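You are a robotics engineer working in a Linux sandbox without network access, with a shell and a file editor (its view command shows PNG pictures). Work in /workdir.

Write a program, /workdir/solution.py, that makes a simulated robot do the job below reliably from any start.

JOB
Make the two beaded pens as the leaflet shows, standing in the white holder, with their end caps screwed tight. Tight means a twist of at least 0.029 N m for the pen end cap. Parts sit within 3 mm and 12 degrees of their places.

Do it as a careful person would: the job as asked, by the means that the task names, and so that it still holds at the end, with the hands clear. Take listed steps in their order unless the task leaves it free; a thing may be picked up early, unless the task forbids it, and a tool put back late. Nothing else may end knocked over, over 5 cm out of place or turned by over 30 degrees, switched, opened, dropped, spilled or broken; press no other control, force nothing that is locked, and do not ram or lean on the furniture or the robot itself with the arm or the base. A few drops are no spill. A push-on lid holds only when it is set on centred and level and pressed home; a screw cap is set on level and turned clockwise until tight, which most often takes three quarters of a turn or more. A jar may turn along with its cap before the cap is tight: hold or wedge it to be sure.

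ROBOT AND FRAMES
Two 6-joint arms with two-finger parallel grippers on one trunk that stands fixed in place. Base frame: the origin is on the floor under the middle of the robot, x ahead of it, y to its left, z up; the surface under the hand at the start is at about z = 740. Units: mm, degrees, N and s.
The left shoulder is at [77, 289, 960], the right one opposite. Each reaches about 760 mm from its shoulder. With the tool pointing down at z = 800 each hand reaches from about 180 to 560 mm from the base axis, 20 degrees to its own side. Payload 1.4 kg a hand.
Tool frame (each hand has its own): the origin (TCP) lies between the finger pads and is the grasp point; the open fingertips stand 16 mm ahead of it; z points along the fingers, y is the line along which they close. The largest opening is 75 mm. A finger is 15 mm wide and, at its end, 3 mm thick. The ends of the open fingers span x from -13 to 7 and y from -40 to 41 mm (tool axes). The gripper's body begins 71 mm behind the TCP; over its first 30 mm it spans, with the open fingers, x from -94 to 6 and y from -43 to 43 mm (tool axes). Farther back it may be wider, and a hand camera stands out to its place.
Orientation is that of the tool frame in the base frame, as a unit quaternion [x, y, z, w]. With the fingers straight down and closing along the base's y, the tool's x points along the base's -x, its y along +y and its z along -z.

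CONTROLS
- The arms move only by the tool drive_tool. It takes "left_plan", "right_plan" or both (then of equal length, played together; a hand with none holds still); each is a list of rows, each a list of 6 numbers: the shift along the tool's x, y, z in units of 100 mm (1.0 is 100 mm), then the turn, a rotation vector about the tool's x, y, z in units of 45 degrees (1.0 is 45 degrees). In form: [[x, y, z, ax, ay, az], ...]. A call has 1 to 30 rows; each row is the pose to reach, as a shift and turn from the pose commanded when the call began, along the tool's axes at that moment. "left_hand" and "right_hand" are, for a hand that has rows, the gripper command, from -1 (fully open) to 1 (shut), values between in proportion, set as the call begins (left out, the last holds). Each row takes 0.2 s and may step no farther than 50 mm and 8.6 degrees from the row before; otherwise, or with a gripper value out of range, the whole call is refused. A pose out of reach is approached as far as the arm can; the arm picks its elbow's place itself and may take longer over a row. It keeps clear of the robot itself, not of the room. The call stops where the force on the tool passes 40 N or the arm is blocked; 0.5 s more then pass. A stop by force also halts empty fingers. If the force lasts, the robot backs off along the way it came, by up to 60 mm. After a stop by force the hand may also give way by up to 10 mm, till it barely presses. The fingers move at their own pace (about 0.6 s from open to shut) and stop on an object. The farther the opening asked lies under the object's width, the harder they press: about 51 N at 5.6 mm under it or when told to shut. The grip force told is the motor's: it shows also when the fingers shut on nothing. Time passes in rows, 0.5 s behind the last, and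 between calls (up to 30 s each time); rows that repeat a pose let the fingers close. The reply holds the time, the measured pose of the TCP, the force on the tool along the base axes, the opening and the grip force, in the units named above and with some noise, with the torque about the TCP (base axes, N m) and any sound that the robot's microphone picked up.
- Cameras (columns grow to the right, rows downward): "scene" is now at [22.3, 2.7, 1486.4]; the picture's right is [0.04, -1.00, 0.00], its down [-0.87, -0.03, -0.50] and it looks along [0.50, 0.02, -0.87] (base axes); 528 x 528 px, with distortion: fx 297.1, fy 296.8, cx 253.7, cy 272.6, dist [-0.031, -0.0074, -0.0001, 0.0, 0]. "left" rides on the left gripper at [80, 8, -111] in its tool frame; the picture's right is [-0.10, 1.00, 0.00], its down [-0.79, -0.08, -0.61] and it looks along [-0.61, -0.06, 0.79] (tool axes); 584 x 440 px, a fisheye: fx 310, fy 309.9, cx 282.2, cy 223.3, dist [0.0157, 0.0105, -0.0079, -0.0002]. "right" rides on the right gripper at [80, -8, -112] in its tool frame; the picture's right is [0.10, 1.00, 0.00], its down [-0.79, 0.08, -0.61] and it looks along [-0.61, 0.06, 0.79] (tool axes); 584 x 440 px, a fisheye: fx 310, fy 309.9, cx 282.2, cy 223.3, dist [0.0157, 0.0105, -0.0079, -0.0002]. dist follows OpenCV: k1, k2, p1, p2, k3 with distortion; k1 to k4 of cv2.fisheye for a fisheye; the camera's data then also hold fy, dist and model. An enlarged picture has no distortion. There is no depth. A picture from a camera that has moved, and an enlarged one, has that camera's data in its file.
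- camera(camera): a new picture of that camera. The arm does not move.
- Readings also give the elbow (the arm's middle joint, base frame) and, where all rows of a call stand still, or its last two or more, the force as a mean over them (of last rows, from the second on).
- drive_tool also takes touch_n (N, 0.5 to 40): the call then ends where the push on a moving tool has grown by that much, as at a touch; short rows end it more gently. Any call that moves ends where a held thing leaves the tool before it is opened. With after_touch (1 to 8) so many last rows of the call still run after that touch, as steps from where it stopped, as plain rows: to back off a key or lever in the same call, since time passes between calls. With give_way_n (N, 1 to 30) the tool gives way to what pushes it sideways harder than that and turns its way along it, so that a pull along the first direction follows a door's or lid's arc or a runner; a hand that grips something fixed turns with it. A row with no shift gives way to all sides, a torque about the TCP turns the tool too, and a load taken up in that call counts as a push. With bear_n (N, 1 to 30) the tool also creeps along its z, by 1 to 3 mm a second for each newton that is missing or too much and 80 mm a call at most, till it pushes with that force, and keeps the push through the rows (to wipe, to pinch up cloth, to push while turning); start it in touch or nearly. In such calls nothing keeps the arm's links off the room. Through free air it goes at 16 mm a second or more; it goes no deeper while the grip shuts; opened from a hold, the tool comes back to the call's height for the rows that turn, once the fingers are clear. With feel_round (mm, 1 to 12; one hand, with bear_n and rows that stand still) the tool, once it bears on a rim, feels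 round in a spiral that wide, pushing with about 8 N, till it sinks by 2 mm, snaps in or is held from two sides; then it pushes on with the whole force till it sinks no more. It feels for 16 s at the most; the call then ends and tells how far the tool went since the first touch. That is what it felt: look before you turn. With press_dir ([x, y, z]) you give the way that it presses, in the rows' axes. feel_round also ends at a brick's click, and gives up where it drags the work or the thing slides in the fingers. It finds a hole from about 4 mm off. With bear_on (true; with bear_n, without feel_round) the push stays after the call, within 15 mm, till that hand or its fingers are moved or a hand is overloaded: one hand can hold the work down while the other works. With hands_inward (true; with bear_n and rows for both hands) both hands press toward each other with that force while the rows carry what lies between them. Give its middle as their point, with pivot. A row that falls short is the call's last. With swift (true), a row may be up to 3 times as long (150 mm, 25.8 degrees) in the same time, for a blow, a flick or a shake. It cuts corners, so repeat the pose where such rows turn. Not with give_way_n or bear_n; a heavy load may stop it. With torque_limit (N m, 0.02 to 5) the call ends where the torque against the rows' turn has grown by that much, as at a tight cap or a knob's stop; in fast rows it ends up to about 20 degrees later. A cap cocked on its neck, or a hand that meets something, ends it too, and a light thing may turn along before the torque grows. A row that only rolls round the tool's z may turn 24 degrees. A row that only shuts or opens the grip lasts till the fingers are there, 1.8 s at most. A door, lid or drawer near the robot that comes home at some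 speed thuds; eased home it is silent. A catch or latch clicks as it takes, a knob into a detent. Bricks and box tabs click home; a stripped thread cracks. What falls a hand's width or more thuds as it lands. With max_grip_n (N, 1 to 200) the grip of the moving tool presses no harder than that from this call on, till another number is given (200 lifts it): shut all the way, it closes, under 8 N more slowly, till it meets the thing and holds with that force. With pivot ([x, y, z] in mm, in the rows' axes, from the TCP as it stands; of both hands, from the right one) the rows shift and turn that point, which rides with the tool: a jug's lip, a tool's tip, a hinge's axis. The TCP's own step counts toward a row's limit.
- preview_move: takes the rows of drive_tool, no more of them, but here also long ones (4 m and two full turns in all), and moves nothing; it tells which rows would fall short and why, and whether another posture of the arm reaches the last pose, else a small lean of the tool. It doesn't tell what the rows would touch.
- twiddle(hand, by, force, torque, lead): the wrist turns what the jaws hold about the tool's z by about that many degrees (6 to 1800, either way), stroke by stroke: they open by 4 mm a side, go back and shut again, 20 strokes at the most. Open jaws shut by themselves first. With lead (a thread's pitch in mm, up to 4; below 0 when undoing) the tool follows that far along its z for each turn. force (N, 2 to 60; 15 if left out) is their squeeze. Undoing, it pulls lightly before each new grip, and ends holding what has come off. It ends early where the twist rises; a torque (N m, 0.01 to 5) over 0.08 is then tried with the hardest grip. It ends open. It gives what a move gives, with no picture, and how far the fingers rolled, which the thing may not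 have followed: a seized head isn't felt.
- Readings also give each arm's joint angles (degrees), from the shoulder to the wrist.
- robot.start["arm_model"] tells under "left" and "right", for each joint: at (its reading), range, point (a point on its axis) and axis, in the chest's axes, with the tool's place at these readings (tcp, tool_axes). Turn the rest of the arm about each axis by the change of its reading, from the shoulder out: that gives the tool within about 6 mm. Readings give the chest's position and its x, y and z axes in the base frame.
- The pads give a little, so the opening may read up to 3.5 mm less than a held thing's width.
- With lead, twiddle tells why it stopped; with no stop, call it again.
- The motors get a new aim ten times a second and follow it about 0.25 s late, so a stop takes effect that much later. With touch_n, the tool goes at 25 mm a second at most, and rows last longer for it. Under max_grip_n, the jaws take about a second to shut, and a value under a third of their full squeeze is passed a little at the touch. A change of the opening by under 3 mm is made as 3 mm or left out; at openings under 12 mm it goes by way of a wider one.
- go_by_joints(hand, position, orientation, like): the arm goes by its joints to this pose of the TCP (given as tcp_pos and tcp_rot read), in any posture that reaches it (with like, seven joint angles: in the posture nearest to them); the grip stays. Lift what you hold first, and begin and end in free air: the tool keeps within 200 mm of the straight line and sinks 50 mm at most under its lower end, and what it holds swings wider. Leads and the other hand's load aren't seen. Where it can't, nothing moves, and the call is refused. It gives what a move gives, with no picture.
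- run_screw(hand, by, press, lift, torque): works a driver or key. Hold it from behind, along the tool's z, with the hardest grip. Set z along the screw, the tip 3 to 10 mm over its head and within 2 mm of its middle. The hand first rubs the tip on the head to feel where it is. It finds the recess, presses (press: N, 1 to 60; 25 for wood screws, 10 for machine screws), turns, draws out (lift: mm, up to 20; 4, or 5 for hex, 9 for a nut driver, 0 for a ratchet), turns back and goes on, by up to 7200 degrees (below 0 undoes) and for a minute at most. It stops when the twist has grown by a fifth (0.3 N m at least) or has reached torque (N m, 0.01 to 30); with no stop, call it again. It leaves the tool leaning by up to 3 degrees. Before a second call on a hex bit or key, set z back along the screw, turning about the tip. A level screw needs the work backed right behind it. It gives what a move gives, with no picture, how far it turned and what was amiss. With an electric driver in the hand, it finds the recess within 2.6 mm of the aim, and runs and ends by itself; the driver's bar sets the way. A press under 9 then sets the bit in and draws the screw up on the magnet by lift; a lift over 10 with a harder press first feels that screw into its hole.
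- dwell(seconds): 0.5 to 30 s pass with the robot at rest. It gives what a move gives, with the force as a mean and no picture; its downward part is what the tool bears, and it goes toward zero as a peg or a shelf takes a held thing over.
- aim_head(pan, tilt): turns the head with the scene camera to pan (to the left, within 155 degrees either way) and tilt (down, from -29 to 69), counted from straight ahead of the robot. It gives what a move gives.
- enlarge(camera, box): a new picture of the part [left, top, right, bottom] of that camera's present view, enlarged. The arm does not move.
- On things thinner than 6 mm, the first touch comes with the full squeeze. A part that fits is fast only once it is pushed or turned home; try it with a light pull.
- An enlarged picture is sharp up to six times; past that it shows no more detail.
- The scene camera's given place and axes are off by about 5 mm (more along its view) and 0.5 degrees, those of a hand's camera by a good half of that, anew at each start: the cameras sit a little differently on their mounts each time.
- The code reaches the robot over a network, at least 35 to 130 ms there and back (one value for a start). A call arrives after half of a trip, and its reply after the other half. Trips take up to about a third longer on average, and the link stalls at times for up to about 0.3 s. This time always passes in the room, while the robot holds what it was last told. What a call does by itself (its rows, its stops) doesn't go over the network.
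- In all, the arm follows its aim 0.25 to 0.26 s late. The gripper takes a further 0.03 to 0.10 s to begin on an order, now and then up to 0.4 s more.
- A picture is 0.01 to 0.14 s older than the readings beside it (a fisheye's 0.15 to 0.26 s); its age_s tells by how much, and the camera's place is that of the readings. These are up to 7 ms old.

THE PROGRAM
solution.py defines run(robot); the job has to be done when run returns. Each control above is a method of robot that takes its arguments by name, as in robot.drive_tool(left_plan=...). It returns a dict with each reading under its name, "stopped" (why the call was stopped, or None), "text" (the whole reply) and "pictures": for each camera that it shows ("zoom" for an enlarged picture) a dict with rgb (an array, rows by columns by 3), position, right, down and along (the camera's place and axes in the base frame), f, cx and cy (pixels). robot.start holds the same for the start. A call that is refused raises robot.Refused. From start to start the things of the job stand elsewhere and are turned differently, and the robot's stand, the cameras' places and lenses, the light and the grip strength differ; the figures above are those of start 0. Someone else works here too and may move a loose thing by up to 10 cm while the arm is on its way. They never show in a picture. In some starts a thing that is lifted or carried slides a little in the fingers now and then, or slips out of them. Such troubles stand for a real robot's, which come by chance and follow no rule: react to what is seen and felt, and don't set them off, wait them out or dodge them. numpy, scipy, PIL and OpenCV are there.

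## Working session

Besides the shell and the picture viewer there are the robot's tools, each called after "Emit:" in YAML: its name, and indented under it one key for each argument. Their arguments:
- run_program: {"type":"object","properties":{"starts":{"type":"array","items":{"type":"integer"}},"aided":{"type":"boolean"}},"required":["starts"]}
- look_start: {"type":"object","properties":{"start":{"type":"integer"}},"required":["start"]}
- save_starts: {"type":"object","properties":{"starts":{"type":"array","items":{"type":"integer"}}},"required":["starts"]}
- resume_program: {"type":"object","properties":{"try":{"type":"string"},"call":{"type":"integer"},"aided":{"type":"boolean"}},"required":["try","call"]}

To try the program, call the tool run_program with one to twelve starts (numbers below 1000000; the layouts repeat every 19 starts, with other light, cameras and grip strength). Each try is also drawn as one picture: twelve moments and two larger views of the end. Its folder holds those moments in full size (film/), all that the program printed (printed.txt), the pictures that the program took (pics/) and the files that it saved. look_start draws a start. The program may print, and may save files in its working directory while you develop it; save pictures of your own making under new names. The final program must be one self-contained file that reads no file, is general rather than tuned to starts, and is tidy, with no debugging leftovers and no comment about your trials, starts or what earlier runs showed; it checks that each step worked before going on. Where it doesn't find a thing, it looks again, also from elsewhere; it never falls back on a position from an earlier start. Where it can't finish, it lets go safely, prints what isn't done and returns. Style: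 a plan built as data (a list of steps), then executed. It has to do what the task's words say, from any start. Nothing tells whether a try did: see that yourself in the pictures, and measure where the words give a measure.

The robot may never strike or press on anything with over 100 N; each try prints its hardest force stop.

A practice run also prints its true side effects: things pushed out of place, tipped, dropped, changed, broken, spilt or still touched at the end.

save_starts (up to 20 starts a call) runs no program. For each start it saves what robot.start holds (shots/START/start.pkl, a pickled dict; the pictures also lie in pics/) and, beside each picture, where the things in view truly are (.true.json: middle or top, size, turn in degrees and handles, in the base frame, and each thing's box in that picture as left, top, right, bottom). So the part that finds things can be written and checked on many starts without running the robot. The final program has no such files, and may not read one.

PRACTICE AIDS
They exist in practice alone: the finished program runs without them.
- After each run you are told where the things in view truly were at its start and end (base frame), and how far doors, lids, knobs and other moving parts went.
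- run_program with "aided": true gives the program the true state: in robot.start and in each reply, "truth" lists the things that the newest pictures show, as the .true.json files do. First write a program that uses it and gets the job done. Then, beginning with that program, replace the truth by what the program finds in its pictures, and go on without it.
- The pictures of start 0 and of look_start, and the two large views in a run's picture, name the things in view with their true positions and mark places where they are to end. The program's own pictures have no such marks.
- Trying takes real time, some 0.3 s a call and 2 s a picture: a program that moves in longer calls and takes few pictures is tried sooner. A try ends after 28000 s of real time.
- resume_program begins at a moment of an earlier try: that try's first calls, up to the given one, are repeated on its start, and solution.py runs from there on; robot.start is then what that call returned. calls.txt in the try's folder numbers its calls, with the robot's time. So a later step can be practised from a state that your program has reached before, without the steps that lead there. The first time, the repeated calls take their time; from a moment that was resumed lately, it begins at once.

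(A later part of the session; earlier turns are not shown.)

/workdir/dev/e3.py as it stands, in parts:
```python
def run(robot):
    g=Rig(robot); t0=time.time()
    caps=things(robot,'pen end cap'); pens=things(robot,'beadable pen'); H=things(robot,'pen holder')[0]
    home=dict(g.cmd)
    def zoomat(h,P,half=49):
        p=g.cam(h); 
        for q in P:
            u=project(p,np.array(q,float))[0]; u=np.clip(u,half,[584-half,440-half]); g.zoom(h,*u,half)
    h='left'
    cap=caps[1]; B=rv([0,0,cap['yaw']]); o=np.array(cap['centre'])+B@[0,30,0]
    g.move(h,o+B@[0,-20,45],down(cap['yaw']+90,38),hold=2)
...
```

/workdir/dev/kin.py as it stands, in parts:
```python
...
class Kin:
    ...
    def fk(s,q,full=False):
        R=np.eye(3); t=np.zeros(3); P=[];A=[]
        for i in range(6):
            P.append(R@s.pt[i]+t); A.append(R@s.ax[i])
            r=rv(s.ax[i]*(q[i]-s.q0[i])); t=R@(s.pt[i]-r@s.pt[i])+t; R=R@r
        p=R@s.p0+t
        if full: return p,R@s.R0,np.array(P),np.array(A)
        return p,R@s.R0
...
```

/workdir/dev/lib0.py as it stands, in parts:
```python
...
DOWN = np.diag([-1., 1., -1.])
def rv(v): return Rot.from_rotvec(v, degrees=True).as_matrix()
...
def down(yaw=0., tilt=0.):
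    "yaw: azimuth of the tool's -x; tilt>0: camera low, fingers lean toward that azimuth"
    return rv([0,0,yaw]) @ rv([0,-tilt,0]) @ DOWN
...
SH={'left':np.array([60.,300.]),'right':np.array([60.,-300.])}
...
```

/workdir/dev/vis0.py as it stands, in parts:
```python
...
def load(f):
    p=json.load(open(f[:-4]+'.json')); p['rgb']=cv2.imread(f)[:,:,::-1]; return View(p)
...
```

View /tmp/m0.png

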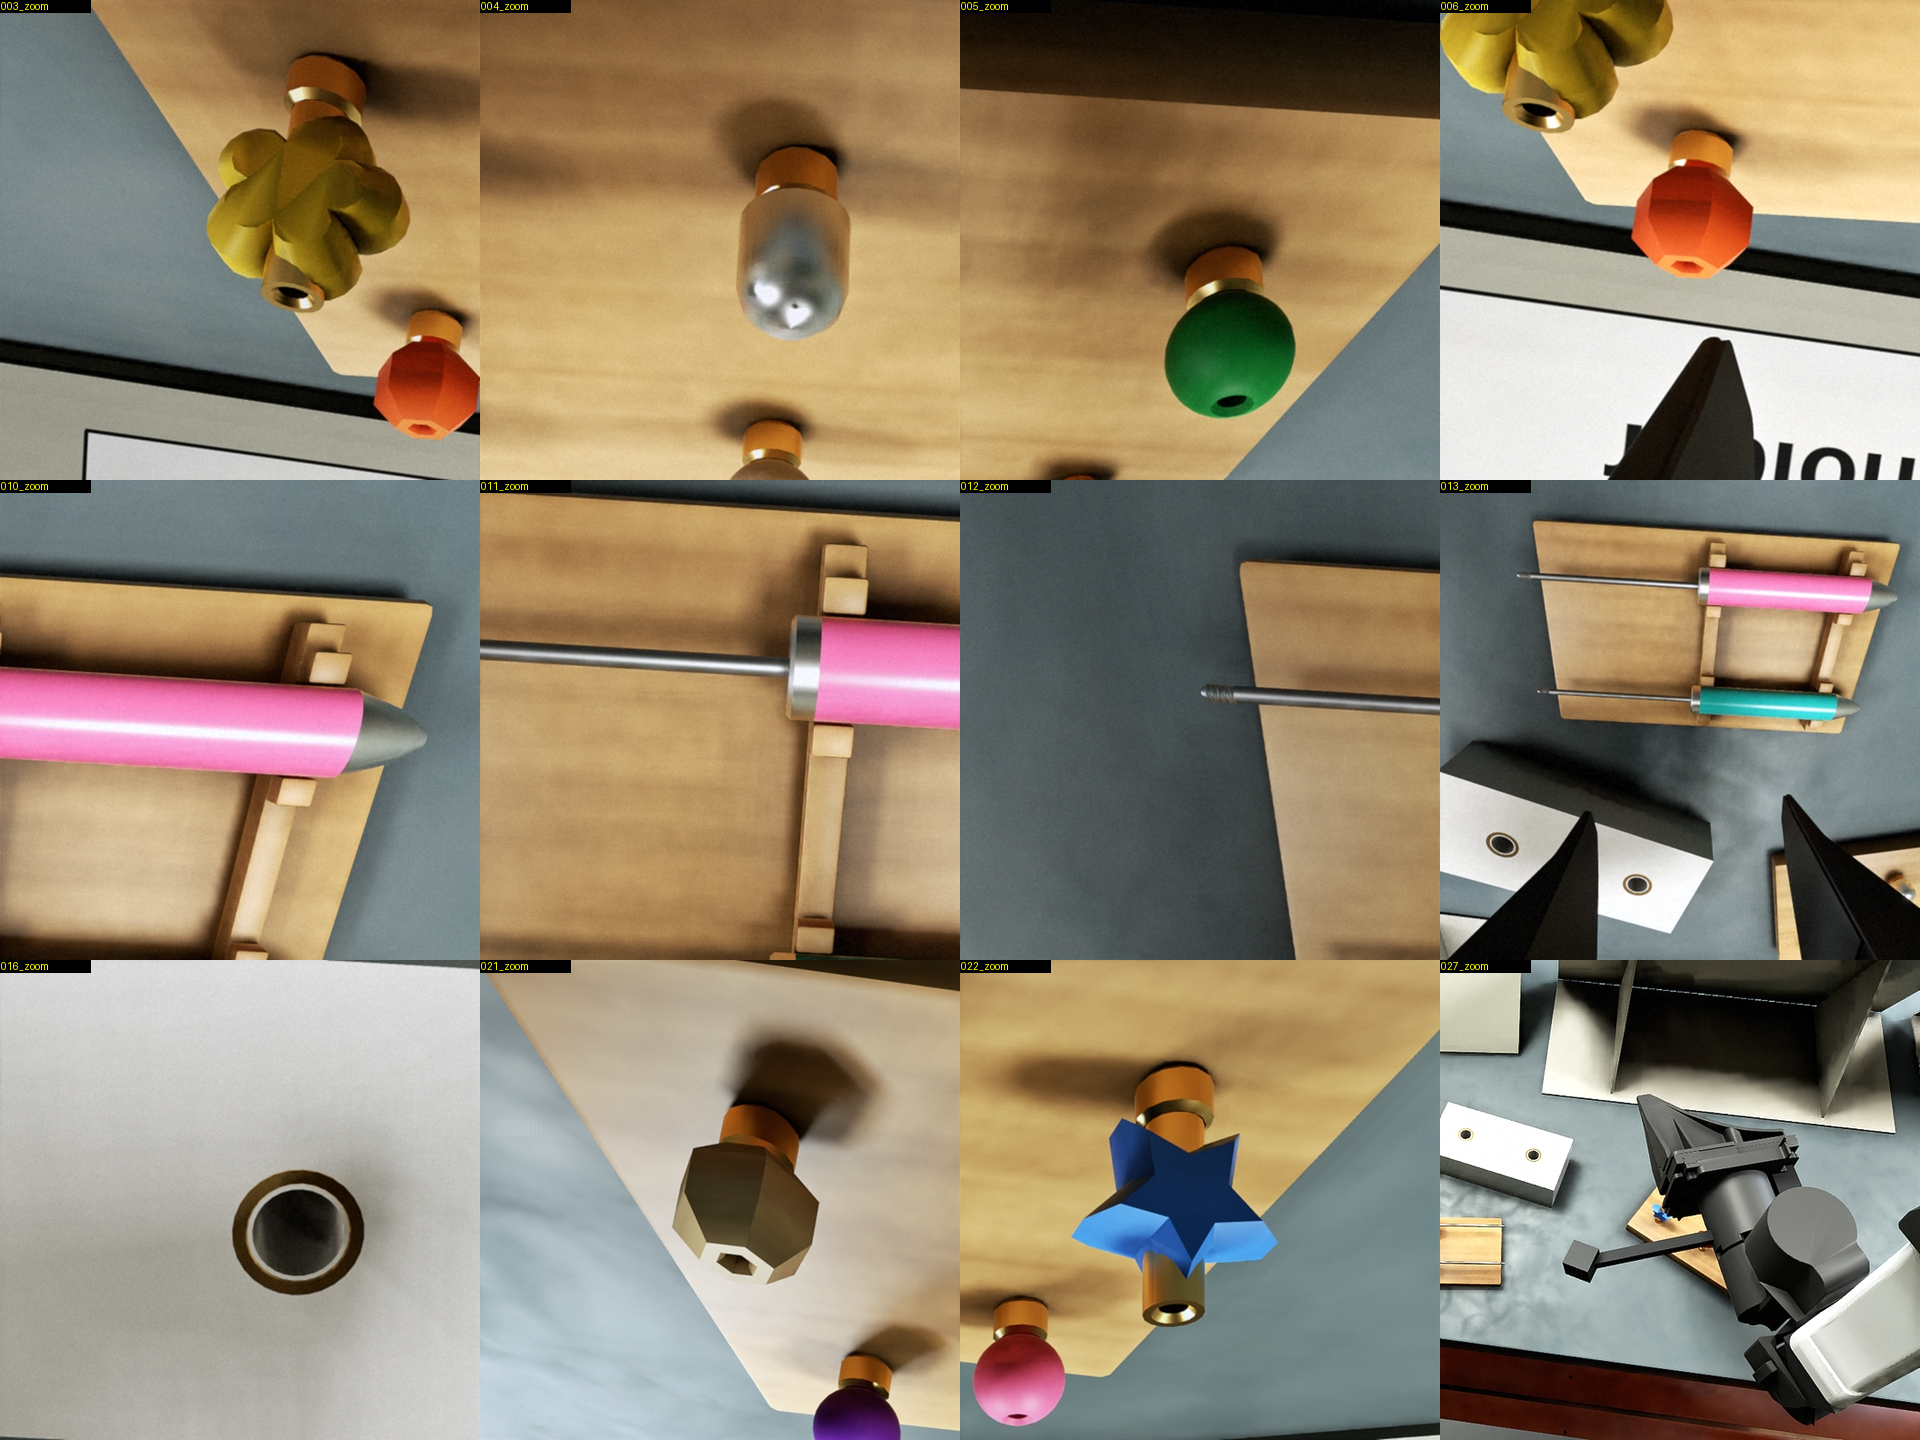

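View /tmp/m1.png

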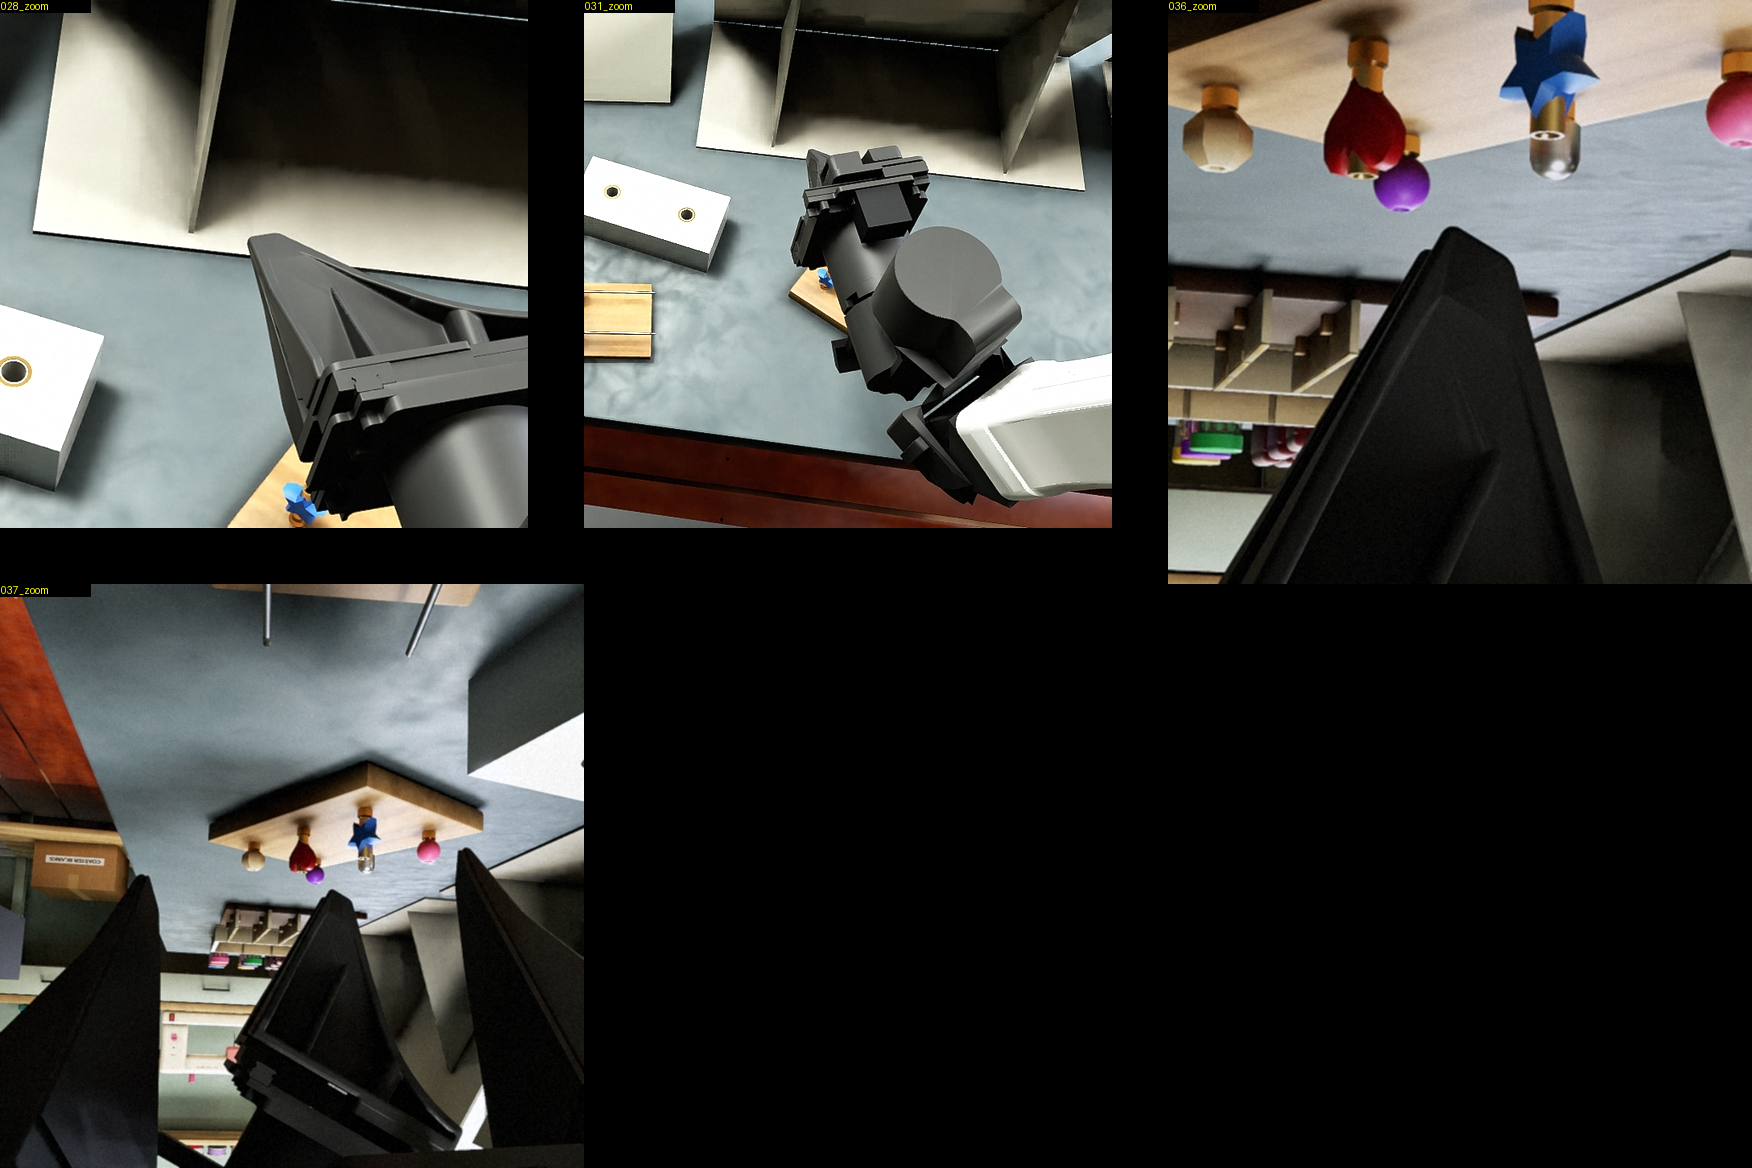

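```bash
cd /workdir/dev; cat > ik2.py <<'EOF'
from kin import *
import json
def ik(h,p,R):
    sg=1 if h=='left' else -1
    W=p+R@[-44,0,-166.3]; d=W[:2]-SH[h]; a=np.degrees(np.arctan2(d[1],d[0]))
    M=rv([0,0,-a])@R@DOWN.T   # = Ry(pitch) Rx(lean) Rz(roll)
    pit,lean,roll=Rot.from_matrix(M).as_euler('YXZ',degrees=True)
    r=np.hypot(*d)+74.05*np.sin(np.radians(pit))-20; z=W[2]+74.05*np.cos(np.radians(pit))-960
    L2=np.hypot(245,60); c=(r*r+z*z-264**2-L2**2)/(2*264*L2)
    if abs(c)>1: return None
    b=np.arccos(c); q2=np.degrees(np.arctan2(r,z)-np.arctan2(L2*np.sin(b),264+L2*np.cos(b))); q3=np.degrees(b+np.arctan2(60,245))
    return np.array([-sg*a,q2,q3,180+pit-q2-q3,90+sg*lean,sg*roll])
if __name__=='__main__':
  d=pickle.load(open('../shots/0/start.pkl','rb'))
  K={h:Kin(d['arm_model'][h]) for h in ('left','right')}
  for h in K:
    q=np.array([10,30,90,20,110,40.]); print(ik(h,*K[h].fk(q)))
  def marg(q): return -99 if q is None else min(88-abs(q[3]),118-abs(q[5]),(q[2]-25)/2,175-q[2])
  for s in range(19):
    t=json.load(open(f'../shots/{s}/pics/000_scene.true.json'))['things']
    out=[]
    for pen in [x for x in t if x['name']=='beadable pen']:
        B=rv([0,0,pen['yaw']]); gp=np.array(pen['centre'])+B@[-18,0,0]
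        for c in (20,30,40):
            best=(-99,)
            for h in K:
                for rho in range(-35,36,5):
                    R=B@rv([rho,0,0])@down(0,-c); q=ik(h,gp-R@[0,0,9],R)
                    best=max(best,(round(marg(q)-abs(rho)*.1),h[0],rho))
            out.append(best)
    print(s,out)
EOF
python3 ik2.py
```

```text
[  9.99  30.    89.99  20.02 110.    40.  ]
[ 10.    30.    89.99  20.01 110.    40.  ]
0 [(35, 'l', 35), (27, 'l', 35), (17, 'l', 35), (31, 'l', 35), (23, 'l', 35), (13, 'l', 35)]
1 [(41, 'l', 35), (35, 'l', 35), (27, 'l', 35), (38, 'l', 35), (32, 'l', 35), (23, 'l', 35)]
2 [(43, 'l', 35), (36, 'l', 35), (26, 'l', 35), (40, 'l', 35), (33, 'l', 35), (26, 'l', 35)]
3 [(41, 'l', 35), (34, 'l', 35), (27, 'l', 35), (37, 'l', 35), (30, 'l', 35), (22, 'l', 35)]
4 [(14, 'l', 35), (5, 'r', -30), (5, 'r', -30), (10, 'l', 35), (7, 'r', -30), (7, 'r', 0)]
5 [(32, 'l', 35), (24, 'l', 35), (14, 'l', 35), (28, 'l', 35), (19, 'l', 35), (7, 'l', 35)]
6 [(23, 'l', 0), (27, 'l', 5), (32, 'l', 0), (23, 'l', 5), (27, 'l', 5), (31, 'l', 5)]
7 [(20, 'l', 35), (10, 'r', -25), (11, 'r', 0), (18, 'l', 35), (11, 'r', 0), (12, 'r', 5)]
8 [(20, 'l', 35), (6, 'r', -25), (6, 'r', 35), (16, 'l', 35), (7, 'r', 5), (8, 'r', 35)]
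9 [(28, 'l', 35), (15, 'l', 35), (1, 'r', 35), (26, 'l', 35), (16, 'l', 35), (3, 'r', 35)]
10 [(17, 'l', 35), (10, 'r', -30), (10, 'r', 5), (15, 'l', 35), (11, 'r', 0), (12, 'r', 0)]
11 [(31, 'l', 30), (16, 'l', 30), (0, 'l', 25), (30, 'l', 35), (17, 'l', 35), (0, 'r', 35)]
12 [(34, 'l', 35), (26, 'l', 35), (8, 'l', 35), (31, 'l', 35), (23, 'l', 35), (8, 'l', 35)]
13 [(22, 'l', 35), (10, 'l', 35), (-3, 'r', 35), (17, 'l', 35), (1, 'l', 35), (0, 'r', 35)]
14 [(43, 'l', 35), (37, 'l', 35), (30, 'l', 35), (40, 'l', 35), (33, 'l', 35), (26, 'l', 35)]
15 [(38, 'l', 35), (31, 'l', 35), (14, 'l', 35), (36, 'l', 35), (28, 'l', 35), (15, 'l', 35)]
16 [(20, 'l', 15), (19, 'r', 0), (22, 'r', 0), (21, 'l', 20), (20, 'r', 0), (22, 'r', 5)]
17 [(45, 'l', 35), (39, 'l', 35), (32, 'l', 35), (41, 'l', 35), (35, 'l', 35), (27, 'l', 35)]
18 [(40, 'l', 35), (33, 'l', 35), (25, 'l', 35), (36, 'l', 35), (29, 'l', 35), (21, 'l', 35)]
```

```bash
cd /workdir/dev; cat > hues.py <<'EOF'
from vis0 import *
NAMES={('r',55,30):'purple',('r',-55,30):'pink',('r',-55,-30):'blue',('r',0,-30):'red',('r',55,-30):'beige',('l',-55,-30):'green',('l',55,-30):'yellow',('l',55,30):'orange',('l',0,30):'white'}
S={}
for s in range(19):
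  for cam in ('scene','left','right'):
    v=load(f'../shots/{s}/pics/000_{cam}.png'); T=json.load(open(f'../shots/{s}/pics/000_{cam}.true.json'))['things']
    hsv=cv2.cvtColor(v.rgb/255,cv2.COLOR_RGB2HSV)
    caps=sorted([x for x in T if x['name']=='pen end cap'],key=lambda x:x['centre'][1])
    pens=sorted([x for x in T if x['name']=='beadable pen'],key=lambda x:x['centre'][0])
    def add(n,b,fx=.5,fy=.5,r=1):
        u=int(b[0]+fx*(b[2]-b[0])+.5);w=int(b[1]+fy*(b[3]-b[1])+.5)
        p=v.rgb[max(w-r,0):w+r+1,max(u-r,0):u+r+1].reshape(-1,3)
        if len(p): S.setdefault(n,[]).append(cv2.cvtColor(np.median(p,0)[None,None].astype(np.float32)/255,cv2.COLOR_RGB2HSV)[0,0])
    for x in T:
        if 'box' not in x: continue
        if 'bead' in x['name'] and 'pen' not in x['name'] and cam!='scene':
            for k,cap in zip('rl',caps):
                d=(np.array(x['centre'])-cap['centre'])@rv([0,0,cap['yaw']])+[0,30 if k=='r' else -30,0]
                key=(k,int(round(d[0]/55)*55),int(round(d[1]/30)*30))
                if key in NAMES and np.abs(d[:2]-key[1:]).max()<3: add(NAMES[key],x['box'],.3,.45); S.setdefault('N'+NAMES[key],set()).add(x['name'])
        if x['name']=='pin board': add('wood',x['box'],r=2)
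        if x['name']=='pen holder': add('holder',x['box'],r=2); add('table',x['box'],.5,1.25 if cam=='scene' else -.15)
        if x['name']=='beadable pen' and cam=='scene': add('pen%d'%pens.index(x),x['box'],.3,.5,0)
for n,a in S.items():
    if n[0]=='N': print(n,a); continue
    a=np.array(a); a=a[a[:,2]>.2]; 
    if n in('red',): a[:,0]=(a[:,0]+180)%360-180
    print(n,len(a),np.percentile(a,[5,20,50,80,95],axis=0).T.ravel())
EOF
python3 hues.py
```

```text
holder 50 [  0.     0.    60.   190.18 248.25   0.     0.     0.01   0.04   0.07   0.89   0.95   1.     1.     1.  ]
table 53 [ 44.28 104.57 172.73 200.71 207.08   0.03   0.05   0.08   0.15   0.37   0.49   0.61   0.69   0.79   0.91]
pen0 19 [ 16.59  28.31 340.24 346.22 351.79   0.39   0.44   0.48   0.56   0.61   0.44   0.49   0.65   0.77   0.89]
pen1 19 [ 38.84  52.   170.62 175.83 179.14   0.24   0.34   0.53   0.6    0.7    0.29   0.42   0.59   0.79   0.88]
wood 48 [ 21.02  33.31  38.09  45.15 138.     0.09   0.24   0.34   0.47   0.55   0.58   0.74   0.91   0.99   1.  ]
beige 34 [18.26 35.43 38.75 42.67 50.5   0.14  0.21  0.28  0.38  0.46  0.52  0.7   0.83  0.92  0.98]
Nbeige {'faceted bead'}
pink 36 [233.61 327.59 334.01 339.   346.38   0.29   0.35   0.39   0.46   0.52   0.62   0.9    0.98   1.     1.  ]
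Npink {'round bead'}
purple 31 [ 39.18 272.31 280.13 284.63 288.12   0.4    0.48   0.59   0.66   0.72   0.5    0.67   0.8    0.88   0.95]
Npurple {'round bead'}
blue 37 [167.7  209.6  213.75 219.48 228.64   0.35   0.42   0.46   0.59   0.66   0.42   0.56   0.68   0.85   0.94]
Nblue {'star bead'}
green 25 [118.44 120.   127.88 131.21 133.02   0.51   0.56   0.63   0.65   0.67   0.45   0.54   0.62   0.68   0.79]
Ngreen {'round bead'}
red 22 [-0.36  3.34  6.17 13.73 23.75  0.4   0.65  0.8   0.88  0.93  0.44  0.5   0.58  0.76  0.88]
Nred {'heart bead'}
yellow 31 [42.59 45.84 46.48 49.38 53.35  0.62  0.68  0.77  0.82  0.93  0.51  0.69  0.8   0.84  0.94]
Nyellow {'flower bead'}
orange 25 [14.08 15.93 17.97 20.04 23.08  0.65  0.72  0.81  0.86  0.89  0.67  0.76  0.84  0.91  0.94]
Norange {'faceted bead'}
white 24 [28.98 32.69 38.6  56.4  74.57  0.03  0.04  0.08  0.15  0.22  0.74  0.86  0.94  1.    1.  ]
Nwhite {'round bead'}
```

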